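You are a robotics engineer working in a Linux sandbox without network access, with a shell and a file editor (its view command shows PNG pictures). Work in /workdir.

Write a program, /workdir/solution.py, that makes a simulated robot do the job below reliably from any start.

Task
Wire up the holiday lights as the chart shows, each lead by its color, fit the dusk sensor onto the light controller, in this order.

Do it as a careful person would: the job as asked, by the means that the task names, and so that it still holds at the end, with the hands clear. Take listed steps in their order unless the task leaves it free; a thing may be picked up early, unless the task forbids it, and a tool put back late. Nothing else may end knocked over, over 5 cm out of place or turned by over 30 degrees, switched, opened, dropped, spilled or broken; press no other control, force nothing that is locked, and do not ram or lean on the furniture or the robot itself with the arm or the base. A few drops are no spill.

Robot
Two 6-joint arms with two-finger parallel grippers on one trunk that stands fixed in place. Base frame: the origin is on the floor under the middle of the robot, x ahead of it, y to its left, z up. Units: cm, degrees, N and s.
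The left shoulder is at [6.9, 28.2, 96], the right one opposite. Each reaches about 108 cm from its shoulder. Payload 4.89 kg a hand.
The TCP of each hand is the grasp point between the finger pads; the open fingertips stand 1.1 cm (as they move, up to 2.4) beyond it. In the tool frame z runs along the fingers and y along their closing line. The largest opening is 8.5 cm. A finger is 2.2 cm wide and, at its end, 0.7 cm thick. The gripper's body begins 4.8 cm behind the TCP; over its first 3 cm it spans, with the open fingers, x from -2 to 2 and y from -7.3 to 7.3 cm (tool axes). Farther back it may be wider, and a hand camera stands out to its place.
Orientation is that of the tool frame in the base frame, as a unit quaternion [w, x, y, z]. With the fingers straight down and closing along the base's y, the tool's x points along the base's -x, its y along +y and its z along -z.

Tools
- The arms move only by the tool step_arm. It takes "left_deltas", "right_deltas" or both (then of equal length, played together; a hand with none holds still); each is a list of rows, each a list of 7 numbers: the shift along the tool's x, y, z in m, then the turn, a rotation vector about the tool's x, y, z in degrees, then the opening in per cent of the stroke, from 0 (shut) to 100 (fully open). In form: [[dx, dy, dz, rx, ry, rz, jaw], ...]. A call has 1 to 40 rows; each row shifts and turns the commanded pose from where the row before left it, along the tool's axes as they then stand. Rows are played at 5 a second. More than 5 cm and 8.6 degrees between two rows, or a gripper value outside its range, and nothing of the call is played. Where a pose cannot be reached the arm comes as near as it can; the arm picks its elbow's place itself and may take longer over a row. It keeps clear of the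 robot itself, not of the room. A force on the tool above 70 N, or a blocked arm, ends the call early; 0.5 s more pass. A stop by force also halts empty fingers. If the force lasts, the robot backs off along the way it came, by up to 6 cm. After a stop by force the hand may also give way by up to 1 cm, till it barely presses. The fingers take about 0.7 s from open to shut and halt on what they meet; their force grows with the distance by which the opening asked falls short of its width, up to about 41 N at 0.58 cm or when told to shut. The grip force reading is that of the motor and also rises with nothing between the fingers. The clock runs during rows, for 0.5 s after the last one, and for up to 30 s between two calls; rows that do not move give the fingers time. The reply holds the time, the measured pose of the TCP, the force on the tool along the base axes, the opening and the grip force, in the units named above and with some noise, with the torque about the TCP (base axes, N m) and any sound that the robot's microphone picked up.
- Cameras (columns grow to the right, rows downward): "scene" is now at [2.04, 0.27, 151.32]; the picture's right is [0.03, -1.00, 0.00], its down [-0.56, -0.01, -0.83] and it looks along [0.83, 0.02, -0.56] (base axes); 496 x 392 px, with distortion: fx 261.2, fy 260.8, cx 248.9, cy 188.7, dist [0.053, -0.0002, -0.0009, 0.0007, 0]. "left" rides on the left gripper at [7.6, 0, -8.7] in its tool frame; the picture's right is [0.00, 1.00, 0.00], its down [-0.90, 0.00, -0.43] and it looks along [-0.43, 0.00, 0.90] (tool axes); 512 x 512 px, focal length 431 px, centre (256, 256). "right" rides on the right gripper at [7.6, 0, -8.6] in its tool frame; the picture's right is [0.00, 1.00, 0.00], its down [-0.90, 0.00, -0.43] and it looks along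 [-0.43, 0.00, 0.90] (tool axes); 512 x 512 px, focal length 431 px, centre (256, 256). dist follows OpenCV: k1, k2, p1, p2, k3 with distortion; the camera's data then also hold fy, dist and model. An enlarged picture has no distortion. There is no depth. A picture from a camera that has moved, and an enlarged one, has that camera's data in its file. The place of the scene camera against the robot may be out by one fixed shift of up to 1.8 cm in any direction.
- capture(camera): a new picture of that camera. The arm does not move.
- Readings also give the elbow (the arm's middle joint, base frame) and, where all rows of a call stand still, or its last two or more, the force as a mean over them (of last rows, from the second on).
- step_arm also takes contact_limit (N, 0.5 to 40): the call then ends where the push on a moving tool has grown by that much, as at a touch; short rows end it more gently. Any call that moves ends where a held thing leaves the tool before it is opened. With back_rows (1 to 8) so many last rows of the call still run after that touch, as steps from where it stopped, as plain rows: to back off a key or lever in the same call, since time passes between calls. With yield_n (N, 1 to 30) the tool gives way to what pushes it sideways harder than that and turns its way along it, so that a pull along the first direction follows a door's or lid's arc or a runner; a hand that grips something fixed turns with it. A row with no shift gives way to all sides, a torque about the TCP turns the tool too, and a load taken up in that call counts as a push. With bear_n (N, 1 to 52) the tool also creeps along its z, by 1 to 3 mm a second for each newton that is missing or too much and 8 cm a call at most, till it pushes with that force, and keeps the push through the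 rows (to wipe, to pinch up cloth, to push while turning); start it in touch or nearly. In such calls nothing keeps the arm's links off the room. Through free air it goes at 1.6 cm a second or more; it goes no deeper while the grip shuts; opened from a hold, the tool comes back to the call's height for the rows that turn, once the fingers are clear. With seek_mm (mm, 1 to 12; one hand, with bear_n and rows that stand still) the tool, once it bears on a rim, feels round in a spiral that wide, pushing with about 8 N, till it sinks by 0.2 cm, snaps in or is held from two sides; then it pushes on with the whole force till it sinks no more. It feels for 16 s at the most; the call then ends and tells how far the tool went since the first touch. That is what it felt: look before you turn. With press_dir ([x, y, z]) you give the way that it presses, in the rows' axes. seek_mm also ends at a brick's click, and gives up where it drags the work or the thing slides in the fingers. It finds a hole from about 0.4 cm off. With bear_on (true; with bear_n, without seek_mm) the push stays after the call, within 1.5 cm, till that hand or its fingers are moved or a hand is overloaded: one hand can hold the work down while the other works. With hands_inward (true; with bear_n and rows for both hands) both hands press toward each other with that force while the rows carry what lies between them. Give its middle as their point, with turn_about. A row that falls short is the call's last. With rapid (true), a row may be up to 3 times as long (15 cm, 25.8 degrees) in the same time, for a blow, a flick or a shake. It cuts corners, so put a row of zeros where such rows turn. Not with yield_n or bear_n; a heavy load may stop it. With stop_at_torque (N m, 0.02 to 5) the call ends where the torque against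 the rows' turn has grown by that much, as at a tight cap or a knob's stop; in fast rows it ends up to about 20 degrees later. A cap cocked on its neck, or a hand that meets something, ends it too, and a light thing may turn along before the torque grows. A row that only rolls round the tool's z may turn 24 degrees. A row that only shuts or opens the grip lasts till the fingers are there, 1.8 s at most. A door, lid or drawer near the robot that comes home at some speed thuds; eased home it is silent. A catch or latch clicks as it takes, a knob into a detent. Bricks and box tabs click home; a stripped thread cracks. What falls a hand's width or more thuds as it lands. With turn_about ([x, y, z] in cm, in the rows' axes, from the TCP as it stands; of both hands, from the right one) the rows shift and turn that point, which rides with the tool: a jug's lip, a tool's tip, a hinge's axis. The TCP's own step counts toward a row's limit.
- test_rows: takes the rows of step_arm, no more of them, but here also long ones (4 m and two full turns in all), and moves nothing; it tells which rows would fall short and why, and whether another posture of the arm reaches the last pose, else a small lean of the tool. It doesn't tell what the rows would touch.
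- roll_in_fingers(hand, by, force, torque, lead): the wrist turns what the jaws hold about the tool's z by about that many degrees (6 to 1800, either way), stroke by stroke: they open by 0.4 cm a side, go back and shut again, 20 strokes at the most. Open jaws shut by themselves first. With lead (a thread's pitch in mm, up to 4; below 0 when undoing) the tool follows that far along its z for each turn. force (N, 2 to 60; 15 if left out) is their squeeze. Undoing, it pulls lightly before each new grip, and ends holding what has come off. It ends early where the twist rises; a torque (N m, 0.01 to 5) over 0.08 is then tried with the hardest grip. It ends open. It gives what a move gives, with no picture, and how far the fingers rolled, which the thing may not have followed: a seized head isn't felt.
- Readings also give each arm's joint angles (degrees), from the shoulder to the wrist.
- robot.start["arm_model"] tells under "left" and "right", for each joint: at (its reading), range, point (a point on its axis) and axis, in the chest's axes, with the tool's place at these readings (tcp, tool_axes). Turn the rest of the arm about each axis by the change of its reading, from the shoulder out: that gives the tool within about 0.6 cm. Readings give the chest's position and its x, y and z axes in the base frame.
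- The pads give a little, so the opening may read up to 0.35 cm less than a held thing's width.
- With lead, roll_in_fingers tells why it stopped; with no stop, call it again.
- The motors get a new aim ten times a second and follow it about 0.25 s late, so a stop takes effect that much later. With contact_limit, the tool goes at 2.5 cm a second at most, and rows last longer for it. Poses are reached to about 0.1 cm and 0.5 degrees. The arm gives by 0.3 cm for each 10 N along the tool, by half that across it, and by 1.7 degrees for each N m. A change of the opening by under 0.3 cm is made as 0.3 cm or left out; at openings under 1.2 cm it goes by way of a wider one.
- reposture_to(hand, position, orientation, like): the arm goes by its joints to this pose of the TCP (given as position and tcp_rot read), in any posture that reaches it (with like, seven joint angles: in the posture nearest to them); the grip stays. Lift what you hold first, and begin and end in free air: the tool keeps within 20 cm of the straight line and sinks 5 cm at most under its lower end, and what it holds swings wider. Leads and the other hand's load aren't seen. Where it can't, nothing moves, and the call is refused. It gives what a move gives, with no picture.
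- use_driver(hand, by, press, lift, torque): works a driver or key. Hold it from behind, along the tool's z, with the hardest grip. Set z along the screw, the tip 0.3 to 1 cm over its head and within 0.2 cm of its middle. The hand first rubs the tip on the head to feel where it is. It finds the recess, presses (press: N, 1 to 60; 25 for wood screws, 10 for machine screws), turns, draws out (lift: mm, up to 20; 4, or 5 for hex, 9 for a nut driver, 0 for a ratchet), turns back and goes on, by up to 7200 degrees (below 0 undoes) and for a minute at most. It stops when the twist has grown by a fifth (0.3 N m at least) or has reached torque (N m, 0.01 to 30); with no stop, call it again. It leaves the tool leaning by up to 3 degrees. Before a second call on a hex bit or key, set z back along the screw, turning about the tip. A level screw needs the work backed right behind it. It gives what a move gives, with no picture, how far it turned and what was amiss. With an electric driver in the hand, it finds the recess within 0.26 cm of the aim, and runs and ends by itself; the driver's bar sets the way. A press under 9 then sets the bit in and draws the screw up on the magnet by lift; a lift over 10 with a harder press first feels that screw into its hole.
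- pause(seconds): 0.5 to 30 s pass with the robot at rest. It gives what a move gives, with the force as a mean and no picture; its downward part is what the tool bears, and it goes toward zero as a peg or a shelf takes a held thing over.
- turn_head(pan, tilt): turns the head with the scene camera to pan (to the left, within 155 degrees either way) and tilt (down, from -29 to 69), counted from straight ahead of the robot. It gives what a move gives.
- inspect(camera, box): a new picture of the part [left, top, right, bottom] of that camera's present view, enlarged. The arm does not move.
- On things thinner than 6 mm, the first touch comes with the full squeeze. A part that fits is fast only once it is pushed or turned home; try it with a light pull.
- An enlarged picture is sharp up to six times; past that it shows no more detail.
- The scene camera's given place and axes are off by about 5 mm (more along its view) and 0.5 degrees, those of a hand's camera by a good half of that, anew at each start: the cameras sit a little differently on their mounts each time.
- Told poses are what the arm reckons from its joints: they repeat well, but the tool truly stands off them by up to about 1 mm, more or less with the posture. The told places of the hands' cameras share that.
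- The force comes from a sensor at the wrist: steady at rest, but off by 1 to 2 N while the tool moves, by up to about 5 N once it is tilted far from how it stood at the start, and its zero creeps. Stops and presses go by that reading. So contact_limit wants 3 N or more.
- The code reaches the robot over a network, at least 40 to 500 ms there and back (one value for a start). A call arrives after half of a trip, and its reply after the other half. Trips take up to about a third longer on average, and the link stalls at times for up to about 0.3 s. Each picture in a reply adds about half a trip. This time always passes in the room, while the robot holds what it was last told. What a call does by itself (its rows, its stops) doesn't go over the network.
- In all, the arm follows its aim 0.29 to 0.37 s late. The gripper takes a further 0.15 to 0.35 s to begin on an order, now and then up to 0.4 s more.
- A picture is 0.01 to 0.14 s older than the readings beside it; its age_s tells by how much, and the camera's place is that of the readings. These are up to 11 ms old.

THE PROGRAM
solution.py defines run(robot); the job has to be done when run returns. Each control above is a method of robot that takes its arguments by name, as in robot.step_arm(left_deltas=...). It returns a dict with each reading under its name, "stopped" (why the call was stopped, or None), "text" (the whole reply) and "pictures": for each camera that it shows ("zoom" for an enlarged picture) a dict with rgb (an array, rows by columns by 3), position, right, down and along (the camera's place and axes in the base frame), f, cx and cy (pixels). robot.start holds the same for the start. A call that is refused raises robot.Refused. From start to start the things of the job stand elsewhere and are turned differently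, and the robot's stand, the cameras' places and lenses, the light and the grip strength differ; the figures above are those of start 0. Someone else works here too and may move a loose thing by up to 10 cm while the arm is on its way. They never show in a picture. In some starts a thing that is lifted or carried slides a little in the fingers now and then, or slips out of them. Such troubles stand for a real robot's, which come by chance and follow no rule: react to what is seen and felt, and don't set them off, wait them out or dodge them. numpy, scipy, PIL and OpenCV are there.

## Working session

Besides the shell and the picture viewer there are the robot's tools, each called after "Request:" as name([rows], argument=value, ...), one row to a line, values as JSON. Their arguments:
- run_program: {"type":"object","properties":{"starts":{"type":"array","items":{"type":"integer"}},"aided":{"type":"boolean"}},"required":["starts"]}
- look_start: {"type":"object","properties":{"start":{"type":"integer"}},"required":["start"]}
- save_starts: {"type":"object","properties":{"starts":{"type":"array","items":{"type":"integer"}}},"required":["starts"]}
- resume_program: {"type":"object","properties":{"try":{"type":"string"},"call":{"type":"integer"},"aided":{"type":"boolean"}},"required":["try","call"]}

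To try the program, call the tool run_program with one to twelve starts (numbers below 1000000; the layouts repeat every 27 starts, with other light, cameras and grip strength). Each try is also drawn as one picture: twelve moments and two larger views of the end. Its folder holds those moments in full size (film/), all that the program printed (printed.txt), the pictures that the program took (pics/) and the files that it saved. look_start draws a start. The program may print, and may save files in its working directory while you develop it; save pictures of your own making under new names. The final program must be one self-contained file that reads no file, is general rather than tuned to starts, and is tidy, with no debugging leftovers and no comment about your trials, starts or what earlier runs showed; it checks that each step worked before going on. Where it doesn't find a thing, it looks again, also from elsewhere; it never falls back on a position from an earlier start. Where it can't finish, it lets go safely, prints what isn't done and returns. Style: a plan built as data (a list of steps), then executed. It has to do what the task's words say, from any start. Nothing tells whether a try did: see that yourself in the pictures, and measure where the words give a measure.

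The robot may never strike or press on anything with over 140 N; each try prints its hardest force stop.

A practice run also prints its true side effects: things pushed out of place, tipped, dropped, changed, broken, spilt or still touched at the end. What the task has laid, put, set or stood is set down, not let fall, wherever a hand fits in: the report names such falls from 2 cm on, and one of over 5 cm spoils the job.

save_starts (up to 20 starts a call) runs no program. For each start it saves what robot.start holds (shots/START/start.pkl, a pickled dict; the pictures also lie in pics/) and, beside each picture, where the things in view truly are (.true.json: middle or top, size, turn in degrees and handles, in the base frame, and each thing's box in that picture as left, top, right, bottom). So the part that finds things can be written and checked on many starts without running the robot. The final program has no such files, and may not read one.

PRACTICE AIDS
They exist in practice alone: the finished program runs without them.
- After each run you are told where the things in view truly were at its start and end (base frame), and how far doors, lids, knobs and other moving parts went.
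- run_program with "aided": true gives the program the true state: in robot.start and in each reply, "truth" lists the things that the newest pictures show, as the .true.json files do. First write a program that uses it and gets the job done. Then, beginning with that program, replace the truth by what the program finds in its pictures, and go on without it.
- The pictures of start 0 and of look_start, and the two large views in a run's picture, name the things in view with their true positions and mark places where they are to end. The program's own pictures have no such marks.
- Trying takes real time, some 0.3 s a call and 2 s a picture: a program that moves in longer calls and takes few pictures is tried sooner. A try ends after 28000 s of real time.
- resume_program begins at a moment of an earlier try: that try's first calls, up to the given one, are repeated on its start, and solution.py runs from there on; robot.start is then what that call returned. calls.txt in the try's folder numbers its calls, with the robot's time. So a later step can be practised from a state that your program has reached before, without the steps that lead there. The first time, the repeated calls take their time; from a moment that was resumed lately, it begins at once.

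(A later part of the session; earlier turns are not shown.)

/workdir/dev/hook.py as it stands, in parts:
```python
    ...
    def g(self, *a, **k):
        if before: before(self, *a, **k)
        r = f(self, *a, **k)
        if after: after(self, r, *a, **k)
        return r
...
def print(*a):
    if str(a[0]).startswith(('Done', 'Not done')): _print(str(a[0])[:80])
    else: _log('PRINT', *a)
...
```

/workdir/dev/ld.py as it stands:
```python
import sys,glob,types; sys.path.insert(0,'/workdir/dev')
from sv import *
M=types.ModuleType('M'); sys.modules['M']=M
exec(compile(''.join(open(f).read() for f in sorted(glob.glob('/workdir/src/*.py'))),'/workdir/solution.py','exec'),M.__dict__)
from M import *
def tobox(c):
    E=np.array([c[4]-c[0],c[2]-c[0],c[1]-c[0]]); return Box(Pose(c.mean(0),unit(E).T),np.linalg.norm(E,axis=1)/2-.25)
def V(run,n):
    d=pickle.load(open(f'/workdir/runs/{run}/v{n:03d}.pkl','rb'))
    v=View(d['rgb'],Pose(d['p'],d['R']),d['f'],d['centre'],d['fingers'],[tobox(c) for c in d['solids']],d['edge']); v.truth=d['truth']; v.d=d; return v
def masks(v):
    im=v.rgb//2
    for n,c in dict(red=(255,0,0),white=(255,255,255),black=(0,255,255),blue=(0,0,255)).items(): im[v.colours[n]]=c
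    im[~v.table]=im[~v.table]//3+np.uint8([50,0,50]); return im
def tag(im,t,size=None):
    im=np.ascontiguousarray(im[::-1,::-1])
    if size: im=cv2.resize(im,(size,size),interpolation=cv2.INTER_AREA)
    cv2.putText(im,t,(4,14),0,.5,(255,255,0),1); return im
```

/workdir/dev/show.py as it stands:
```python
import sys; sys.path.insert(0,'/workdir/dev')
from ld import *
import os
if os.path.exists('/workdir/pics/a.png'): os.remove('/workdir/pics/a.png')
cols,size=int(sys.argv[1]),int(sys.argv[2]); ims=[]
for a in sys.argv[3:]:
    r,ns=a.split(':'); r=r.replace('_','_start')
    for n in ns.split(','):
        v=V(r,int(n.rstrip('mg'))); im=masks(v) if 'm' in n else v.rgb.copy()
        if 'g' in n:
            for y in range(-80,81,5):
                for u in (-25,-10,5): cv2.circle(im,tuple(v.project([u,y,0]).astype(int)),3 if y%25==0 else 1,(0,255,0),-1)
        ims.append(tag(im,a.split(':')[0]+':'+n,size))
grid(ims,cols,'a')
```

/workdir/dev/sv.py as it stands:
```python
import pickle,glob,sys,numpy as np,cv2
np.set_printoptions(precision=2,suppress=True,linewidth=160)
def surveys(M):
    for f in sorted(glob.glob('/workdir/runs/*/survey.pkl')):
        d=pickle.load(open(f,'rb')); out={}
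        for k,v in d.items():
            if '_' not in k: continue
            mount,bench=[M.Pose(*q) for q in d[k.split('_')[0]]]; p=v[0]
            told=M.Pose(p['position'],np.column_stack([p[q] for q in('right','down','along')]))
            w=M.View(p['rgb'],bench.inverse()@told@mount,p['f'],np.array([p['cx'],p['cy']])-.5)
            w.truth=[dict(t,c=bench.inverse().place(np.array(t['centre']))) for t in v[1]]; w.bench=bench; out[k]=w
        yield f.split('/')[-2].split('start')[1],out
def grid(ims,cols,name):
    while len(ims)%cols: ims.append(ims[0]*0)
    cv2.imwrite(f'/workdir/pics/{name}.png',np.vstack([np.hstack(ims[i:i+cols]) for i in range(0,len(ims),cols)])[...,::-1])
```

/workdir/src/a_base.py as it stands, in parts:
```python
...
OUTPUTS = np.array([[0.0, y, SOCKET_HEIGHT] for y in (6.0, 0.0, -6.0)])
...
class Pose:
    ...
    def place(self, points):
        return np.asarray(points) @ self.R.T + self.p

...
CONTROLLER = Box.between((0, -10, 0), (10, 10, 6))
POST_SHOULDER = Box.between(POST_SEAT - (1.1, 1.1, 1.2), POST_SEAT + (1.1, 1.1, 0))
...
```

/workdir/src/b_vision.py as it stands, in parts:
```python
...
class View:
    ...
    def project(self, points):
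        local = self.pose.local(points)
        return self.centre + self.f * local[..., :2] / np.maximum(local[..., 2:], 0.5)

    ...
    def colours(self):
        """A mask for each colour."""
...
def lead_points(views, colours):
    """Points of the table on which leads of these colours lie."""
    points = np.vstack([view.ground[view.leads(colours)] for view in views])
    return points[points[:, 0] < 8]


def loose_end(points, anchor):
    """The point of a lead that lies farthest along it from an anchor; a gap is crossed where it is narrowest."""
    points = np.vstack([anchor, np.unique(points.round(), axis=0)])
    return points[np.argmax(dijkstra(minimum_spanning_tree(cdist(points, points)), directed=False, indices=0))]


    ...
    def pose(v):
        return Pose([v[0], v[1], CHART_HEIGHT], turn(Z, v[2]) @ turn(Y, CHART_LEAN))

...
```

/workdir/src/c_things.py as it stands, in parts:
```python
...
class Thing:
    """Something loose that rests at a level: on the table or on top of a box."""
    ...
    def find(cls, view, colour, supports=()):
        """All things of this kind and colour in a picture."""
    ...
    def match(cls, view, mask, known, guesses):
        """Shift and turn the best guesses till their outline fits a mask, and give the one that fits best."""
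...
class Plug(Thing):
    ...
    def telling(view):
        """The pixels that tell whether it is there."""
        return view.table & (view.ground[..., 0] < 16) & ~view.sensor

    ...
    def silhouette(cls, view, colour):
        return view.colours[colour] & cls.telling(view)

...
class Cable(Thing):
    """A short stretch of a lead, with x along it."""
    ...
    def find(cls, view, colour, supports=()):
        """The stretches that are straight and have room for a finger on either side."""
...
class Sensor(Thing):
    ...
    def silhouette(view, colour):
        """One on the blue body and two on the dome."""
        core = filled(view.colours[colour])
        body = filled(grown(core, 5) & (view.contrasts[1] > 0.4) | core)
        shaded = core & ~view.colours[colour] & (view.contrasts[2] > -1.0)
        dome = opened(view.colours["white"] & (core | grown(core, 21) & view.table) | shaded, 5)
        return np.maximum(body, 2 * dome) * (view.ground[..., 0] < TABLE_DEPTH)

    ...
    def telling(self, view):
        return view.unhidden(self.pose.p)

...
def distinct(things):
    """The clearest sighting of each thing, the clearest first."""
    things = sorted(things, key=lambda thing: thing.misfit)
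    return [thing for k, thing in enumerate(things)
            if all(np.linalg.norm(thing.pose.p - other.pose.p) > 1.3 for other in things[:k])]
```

View /workdir/pics/a.png

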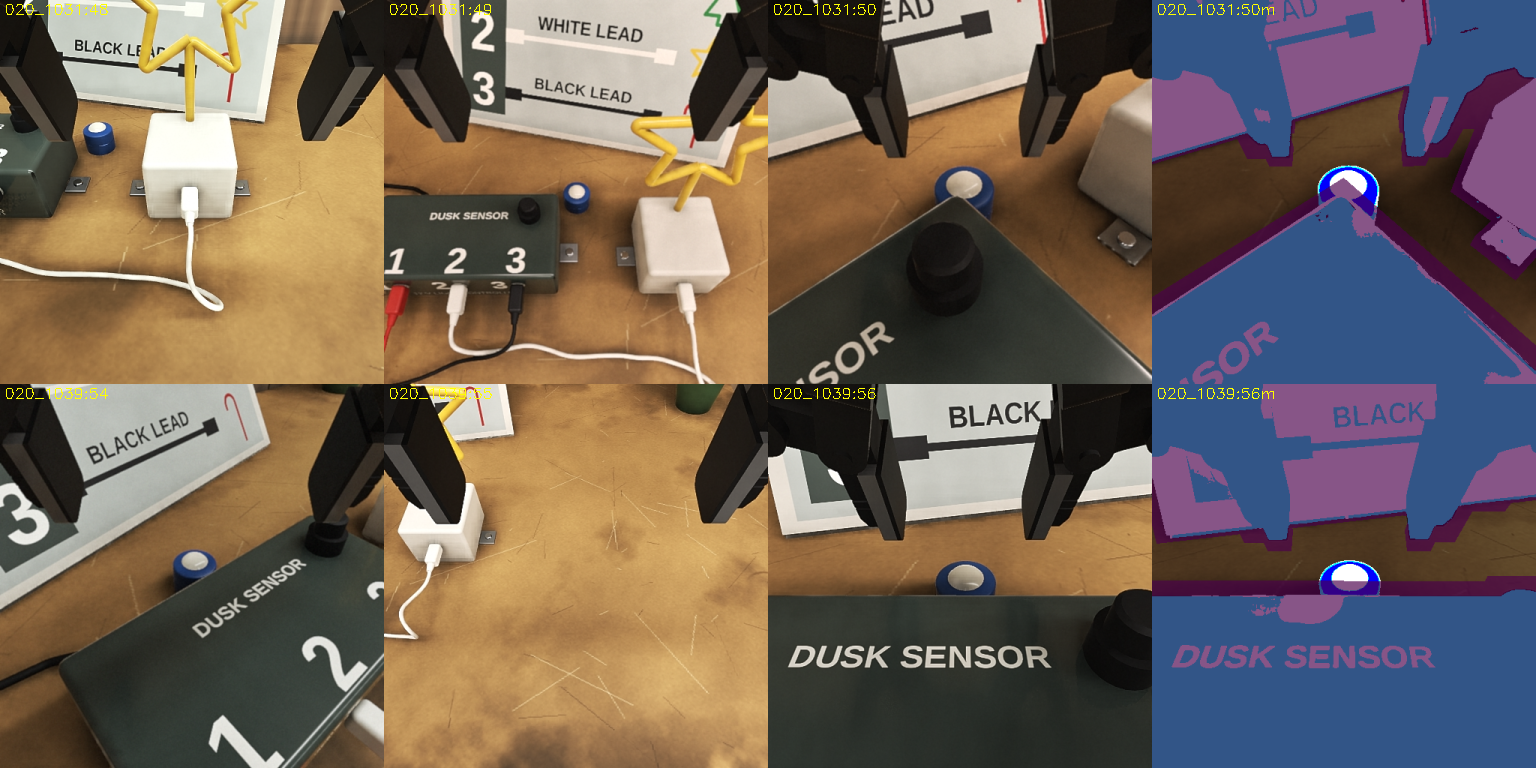

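```bash
cd /workdir && cat > /tmp/t8.py <<'EOF'
import sys,time; sys.path.insert(0,'/workdir/dev')
from ld import *
ims=[]
om=Thing.match.__func__
def m(cls,view,mask,known,g):
    r=om(cls,view,mask,known,g); u=om(cls,view,mask,known,g[:1])
    print('   lvl',g[0].level,g[0].pose.p.round(1),'->',r.pose.p.round(2),round(r.pose.R[2,2]),round(r.misfit,2),'| upright',u.pose.p.round(2),round(u.misfit,2)); m.k=known; return r
Thing.match=classmethod(m)
for r,n,p in (('020_start1031',50,(12.1,-12.13)),('020_start1039',54,(14.06,-1.95)),('020_start1039',56,(14.06,-1.95)),('020_start1039',52,(14.06,-1.95))):
    v=V(r,n); print(r,n); Sensor.find(v,'blue',[CONTROLLER,POST_SHOULDER])
    t=Sensor('blue',Pose([*p,1.4])); c=v.project(t.pose.p).astype(int); w=np.s_[c[1]-64:c[1]+64,c[0]-64:c[0]+64]
    s=Sensor.silhouette(v,'blue'); k=t.telling(v)|v.colours['wood']
    a=cv2.resize(v.rgb[w],None,fx=3,fy=3); b=cv2.resize(np.dstack([s*120,s*120,k*150]).astype(np.uint8)[w],None,fx=3,fy=3,interpolation=0)
    for im in (a,b):
        for part in (t.body,t.dome): cv2.polylines(im,[cv2.convexHull(((v.project(t.pose.place(part))-c+64.5)*3).astype(np.int32))],True,(255,0,0),1)
        ims.append(tag(im,str(n)))
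grid(ims,4,'a')
EOF
python /tmp/t8.py
```

```text
020_start1031 50
   lvl 0.0 [ 12.7 -12.8   1.4] -> [ 12.26 -12.17   1.7 ] 0 0.46 | upright [ 12.15 -12.15   1.4 ] 0.35
   lvl 6.0 [ 8.8 -9.4  7.4] -> [ 7.89 -8.12  7.4 ] -1 0.55 | upright [ 7.9  -8.43  7.4 ] 0.52
   lvl 7.199999999999999 [ 8.1 -8.7  8.6] -> [ 8.28 -8.75  8.9 ] 0 0.71 | upright [ 7.44 -8.11  8.6 ] 0.88
020_start1039 54
   lvl 0.0 [14.9 -2.5  1.4] -> [14.   -1.93  1.7 ] 0 0.52 | upright [14.03 -1.97  1.4 ] 0.31
   lvl 6.0 [9.8 1.8 7.4] -> [10.01  1.56  7.7 ] 0 0.63 | upright [8.86 2.5  7.4 ] 0.63
020_start1039 56
   lvl 0.0 [15.3 -2.   1.4] -> [14.04 -2.06  1.7 ] 0 0.52 | upright [14.04 -2.01  1.4 ] 0.37
   lvl 6.0 [ 9.2 -1.9  7.4] -> [10.23 -1.93  7.4 ] -1 0.69 | upright [ 9.04 -1.92  7.4 ] 1.12
020_start1039 52
   lvl 0.0 [14.3 -2.2  1.4] -> [13.98 -2.06  1.4 ] 1 0.31 | upright [13.98 -2.06  1.4 ] 0.31
   lvl 6.0 [10.2 -6.4  7.4] -> [ 9.43 -6.12  7.7 ] 0 0.41 | upright [ 9.63 -6.22  7.4 ] 0.32Traceback (most recent call last):
  File "/tmp/t8.py", line 17, in <module>
    grid(ims,4,'a')
    ~~~~^^^^^^^^^^^
  File "/workdir/dev/sv.py", line 15, in grid
    cv2.imwrite(f'/workdir/pics/{name}.png',np.vstack([np.hstack(ims[i:i+cols]) for i in range(0,len(ims),cols)])[...,::-1])
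                                            ~~~~~~~~~^^^^^^^^^^^^^^^^^^^^^^^^^^^^^^^^^^^^^^^^^^^^^^^^^^^^^^^^^^^^
    return _nx.concatenate(arrs, 0, dtype=dtype, casting=casting)
           ~~~~~~~~~~~~~~~^^^^^^^^^^^^^^^^^^^^^^^^^^^^^^^^^^^^^^^
ValueError: all the input array dimensions except for the concatenation axis must match exactly, but along dimension 1, the array at index 0 has size 1536 and the array at index 1 has size 1212
```

View /workdir/pics/a.png

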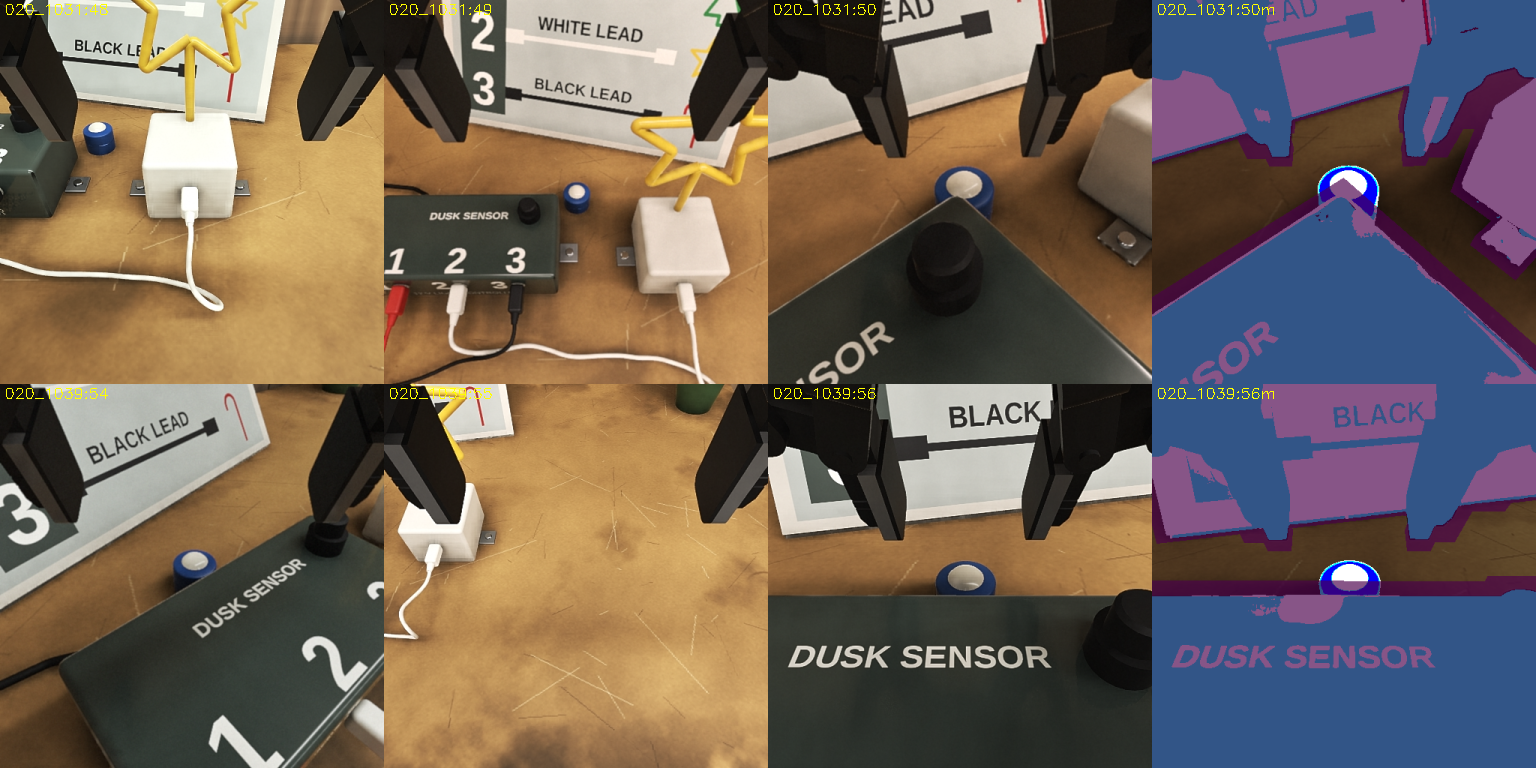

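```bash
cd /workdir && grep -v "found red cable" runs/020_start1021/log.txt > /tmp/l.txt; grep -A9 "look 96 " /tmp/l.txt | cut -c1-120;  grep -A14 "look 171 " /tmp/l.txt | cut -c1-120; python dev/show.py 4 384 020_1021:64,94,96,171
```

```text
[1204]   look 96 right
[1208]     . r 3 [-10.32   6.67   4.82] hd-28 tilt15 F [-0.2  0.2  1.3] w 1.99  
[1212]     . r 13 [-9.83  6.46  2.64] hd-28 tilt15 F [-0.1  0.2  1.3] w 1.99  
[1214]     . r 4 [-9.82  6.41  2.65] hd-28 tilt15 F [-0.4  0.4  1.3] w 0.17  
[1217]     . r 4 [-9.81  6.41  2.65] hd-28 tilt15 F [-0.3  0.4  1.4] w 1.96  
[1219]     . r 4 [-9.82  6.48  3.16] hd-28 tilt15 F [-0.3 -0.1  0.9] w 1.96  
[1221]     . r 4 [-9.85  6.48  3.14] hd-28 tilt15 F [-0.7 -0.1  1.1] w 0.2  
[1224]     . r 4 [-9.85  6.48  3.14] hd-28 tilt15 F [-0.4  0.2  0.7] w 1.99  
[1226]     . r 5 [-10.85   6.92   6.95] hd-27 tilt15 F [0.1 0.2 0.3] w 1.99  
[1226] SETBACK sweep
[1800]   look 171 right
[1804]     . r 3 [-10.57   6.93   4.86] hd-25 tilt15 F [-0.2 -0.6  1.3] w 1.99  
[1808]     . r 13 [-10.02   6.7    2.61] hd-25 tilt15 F [ 0.1 -0.5  1. ] w 1.99  
[1810]     . r 4 [-10.04   6.7    2.61] hd-25 tilt15 F [-1.  -0.6  1.2] w 0.2  
[1813]     . r 4 [-10.04   6.71   2.61] hd-25 tilt15 F [-0.1 -0.4  1.3] w 1.99  
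[1815]     . r 4 [-10.22   6.66   3.11] hd-25 tilt15 F [ 0.5 -0.6  0.8] w 1.99  
[1817]     . r 4 [-10.23   6.66   3.13] hd-25 tilt15 F [ 0.1 -0.4  0.6] w 0.25  
[1819]     . r 3 [-10.39   6.82   5.09] hd-25 tilt15 F [ 5.9 -1.  -0.4] w 0.25  STOP stopped in row 2 (right hand): the 
[1821] SETBACK the red cable is held back
[1821] PRINT plug the red lead into tree: the red cable is held back
[1821]  let_go
[1824]     . r 3 [-9.98  6.62  6.34] hd-24 tilt15 F [ 5.1 -0.7 -1.7] w 0.25  STOP stopped in row 3 (right hand): the for
[1825] SETBACK the right arm was stopped on its way
[1830]     . r 15 [-10.19   6.7    3.1 ] hd-24 tilt15 F [-1.5 -0.6  1.5] w 0.25  
[1832]     . r 4 [-10.19   6.7    3.1 ] hd-24 tilt15 F [ 0.  -0.6  1.2] w 2.04  
```

View /workdir/pics/a.png

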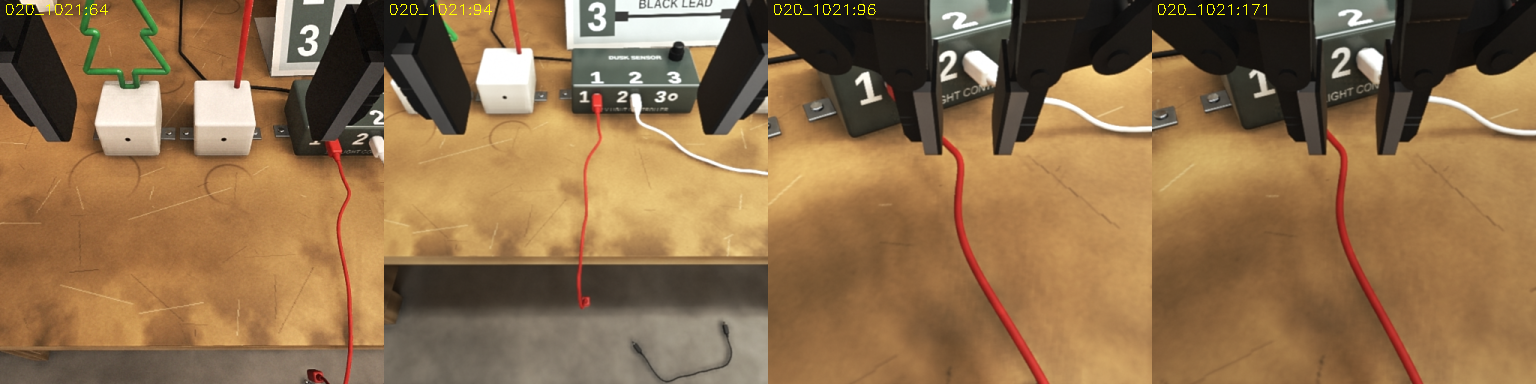

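```bash
cd /workdir && cat > /tmp/t9.py <<'EOF'
import sys,time; sys.path.insert(0,'/workdir/dev')
from ld import *
vs=[V('020_start1021',n) for n in range(84,94)]
for v in vs:
    P=lead_points([v],['red']); 
    if len(P): print(len(P),P.min(0).round(),P.max(0).round(), [s.pose.p[:2].round().tolist() for s in distinct(Cable.find(v,'red'))])
print(loose_end(lead_points(vs,['red']),OUTPUTS[0]))
print([s.pose.p[:2].round().tolist() for s in distinct(s for v in vs for s in Cable.find(v,'red'))])
EOF
python /tmp/t9.py; grep -E "STEP|took|take " runs/020_start1022/log.txt | sed -n 8,34p | cut -c1-100; grep -B3 " take " runs/020_start1022/log.txt | grep look | awk '{printf $3" "}'
```

```text
958 [-25.   4.   0.] [-3.  9.  0.] [[-8.0, 5.0], [-18.0, 7.0], [-15.0, 7.0], [-23.0, 8.0], [-5.0, 4.0]]
1133 [-25.   6.   0.] [-3.  9.  0.] [[-8.0, 8.0], [-16.0, 9.0], [-21.0, 8.0], [-5.0, 7.0], [-13.0, 9.0], [-23.0, 9.0]]
1172 [-21.   5.   0.] [-4.  8.  0.] [[-18.0, 8.0], [-10.0, 6.0], [-6.0, 5.0]]
[-10.   9.   0.]
[[-8.0, 5.0], [-18.0, 7.0], [-15.0, 7.0], [-10.0, 6.0], [-6.0, 5.0], [-23.0, 8.0], [-8.0, 8.0], [-5.0, 7.0], [-5.0, 4.0]]
[55] STEP put the sensor out of the way cpu2
[66]  take blue sensor [ -0.97 -31.67   1.4 ] hd-3 up1 mis0.04
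[82]  took right hold [ 0.07 -0.    1.58] goal [  6.6 -40.    1.4] 0
[96] STEP draw the white lead free cpu3
[105]  take white plug [-14.34  26.18   0.7 ] hd-5 up1 mis0.04
[121]  took left hold [-0.31  0.    2.11] goal [-12.9  64.    0.7] 75
[154]  take white plug [-12.82  63.45   0.7 ] hd76 up1 mis0.04
[171]  took left hold [-0.27  0.    2.11] goal [-12.9  66.    0.7] 75
[182] STEP plug the white lead into output 2 cpu6
[186]  take white plug [-13.78  23.89   0.7 ] hd-74 up1 mis0.09
[206]  took left hold [-0.24  0.    2.45] goal [-1.4  0.   3.8] 0
[237] STEP plug the white lead into star cpu7
[243]  take white plug [-15.32  29.51   0.7 ] hd67 up1 mis0.03
[263]  took right hold [-0.39 -0.    2.16] goal [ -1.4  -22.99   3.8 ] 0
[305] STEP draw the red lead free cpu8
[316]  take red plug [-6.43 18.93  0.7 ] hd-34 up1 mis0.04
[333]  took left hold [-0.25  0.    2.11] goal [-12.9  46.    0.7] 75
[363]  take red plug [-12.72  45.69   0.7 ] hd74 up1 mis0.04
[379]  took left hold [-0.17  0.    2.24] goal [-12.9  52.    0.7] 75
[392] STEP plug the red lead into output 1 cpu11
[400]  take red plug [-14.13  11.35   0.7 ] hd-82 up1 mis0.06
[420]  took left hold [-0.27 -0.    2.48] goal [-1.4  6.   3.8] 0
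[449] STEP plug the red lead into tree cpu13
[454]  take red plug [-13.89  35.8    0.7 ] hd64 up1 mis0.03
[471]  took left hold [-0.33 -0.    2.09] goal [-1.4 33.5  3.8] 0
[492] STEP draw the black lead free cpu14
[503]  take black plug [-8.23  4.91  0.7 ] hd-50 up1 mis0.05
21 24 27 29 31 34 37 40 42 45 48 51 59 
```

```bash
cd /workdir && python dev/show.py 4 384 020_1022:23,26,29,30,33,36,40,41
```

```text
(no output)
```

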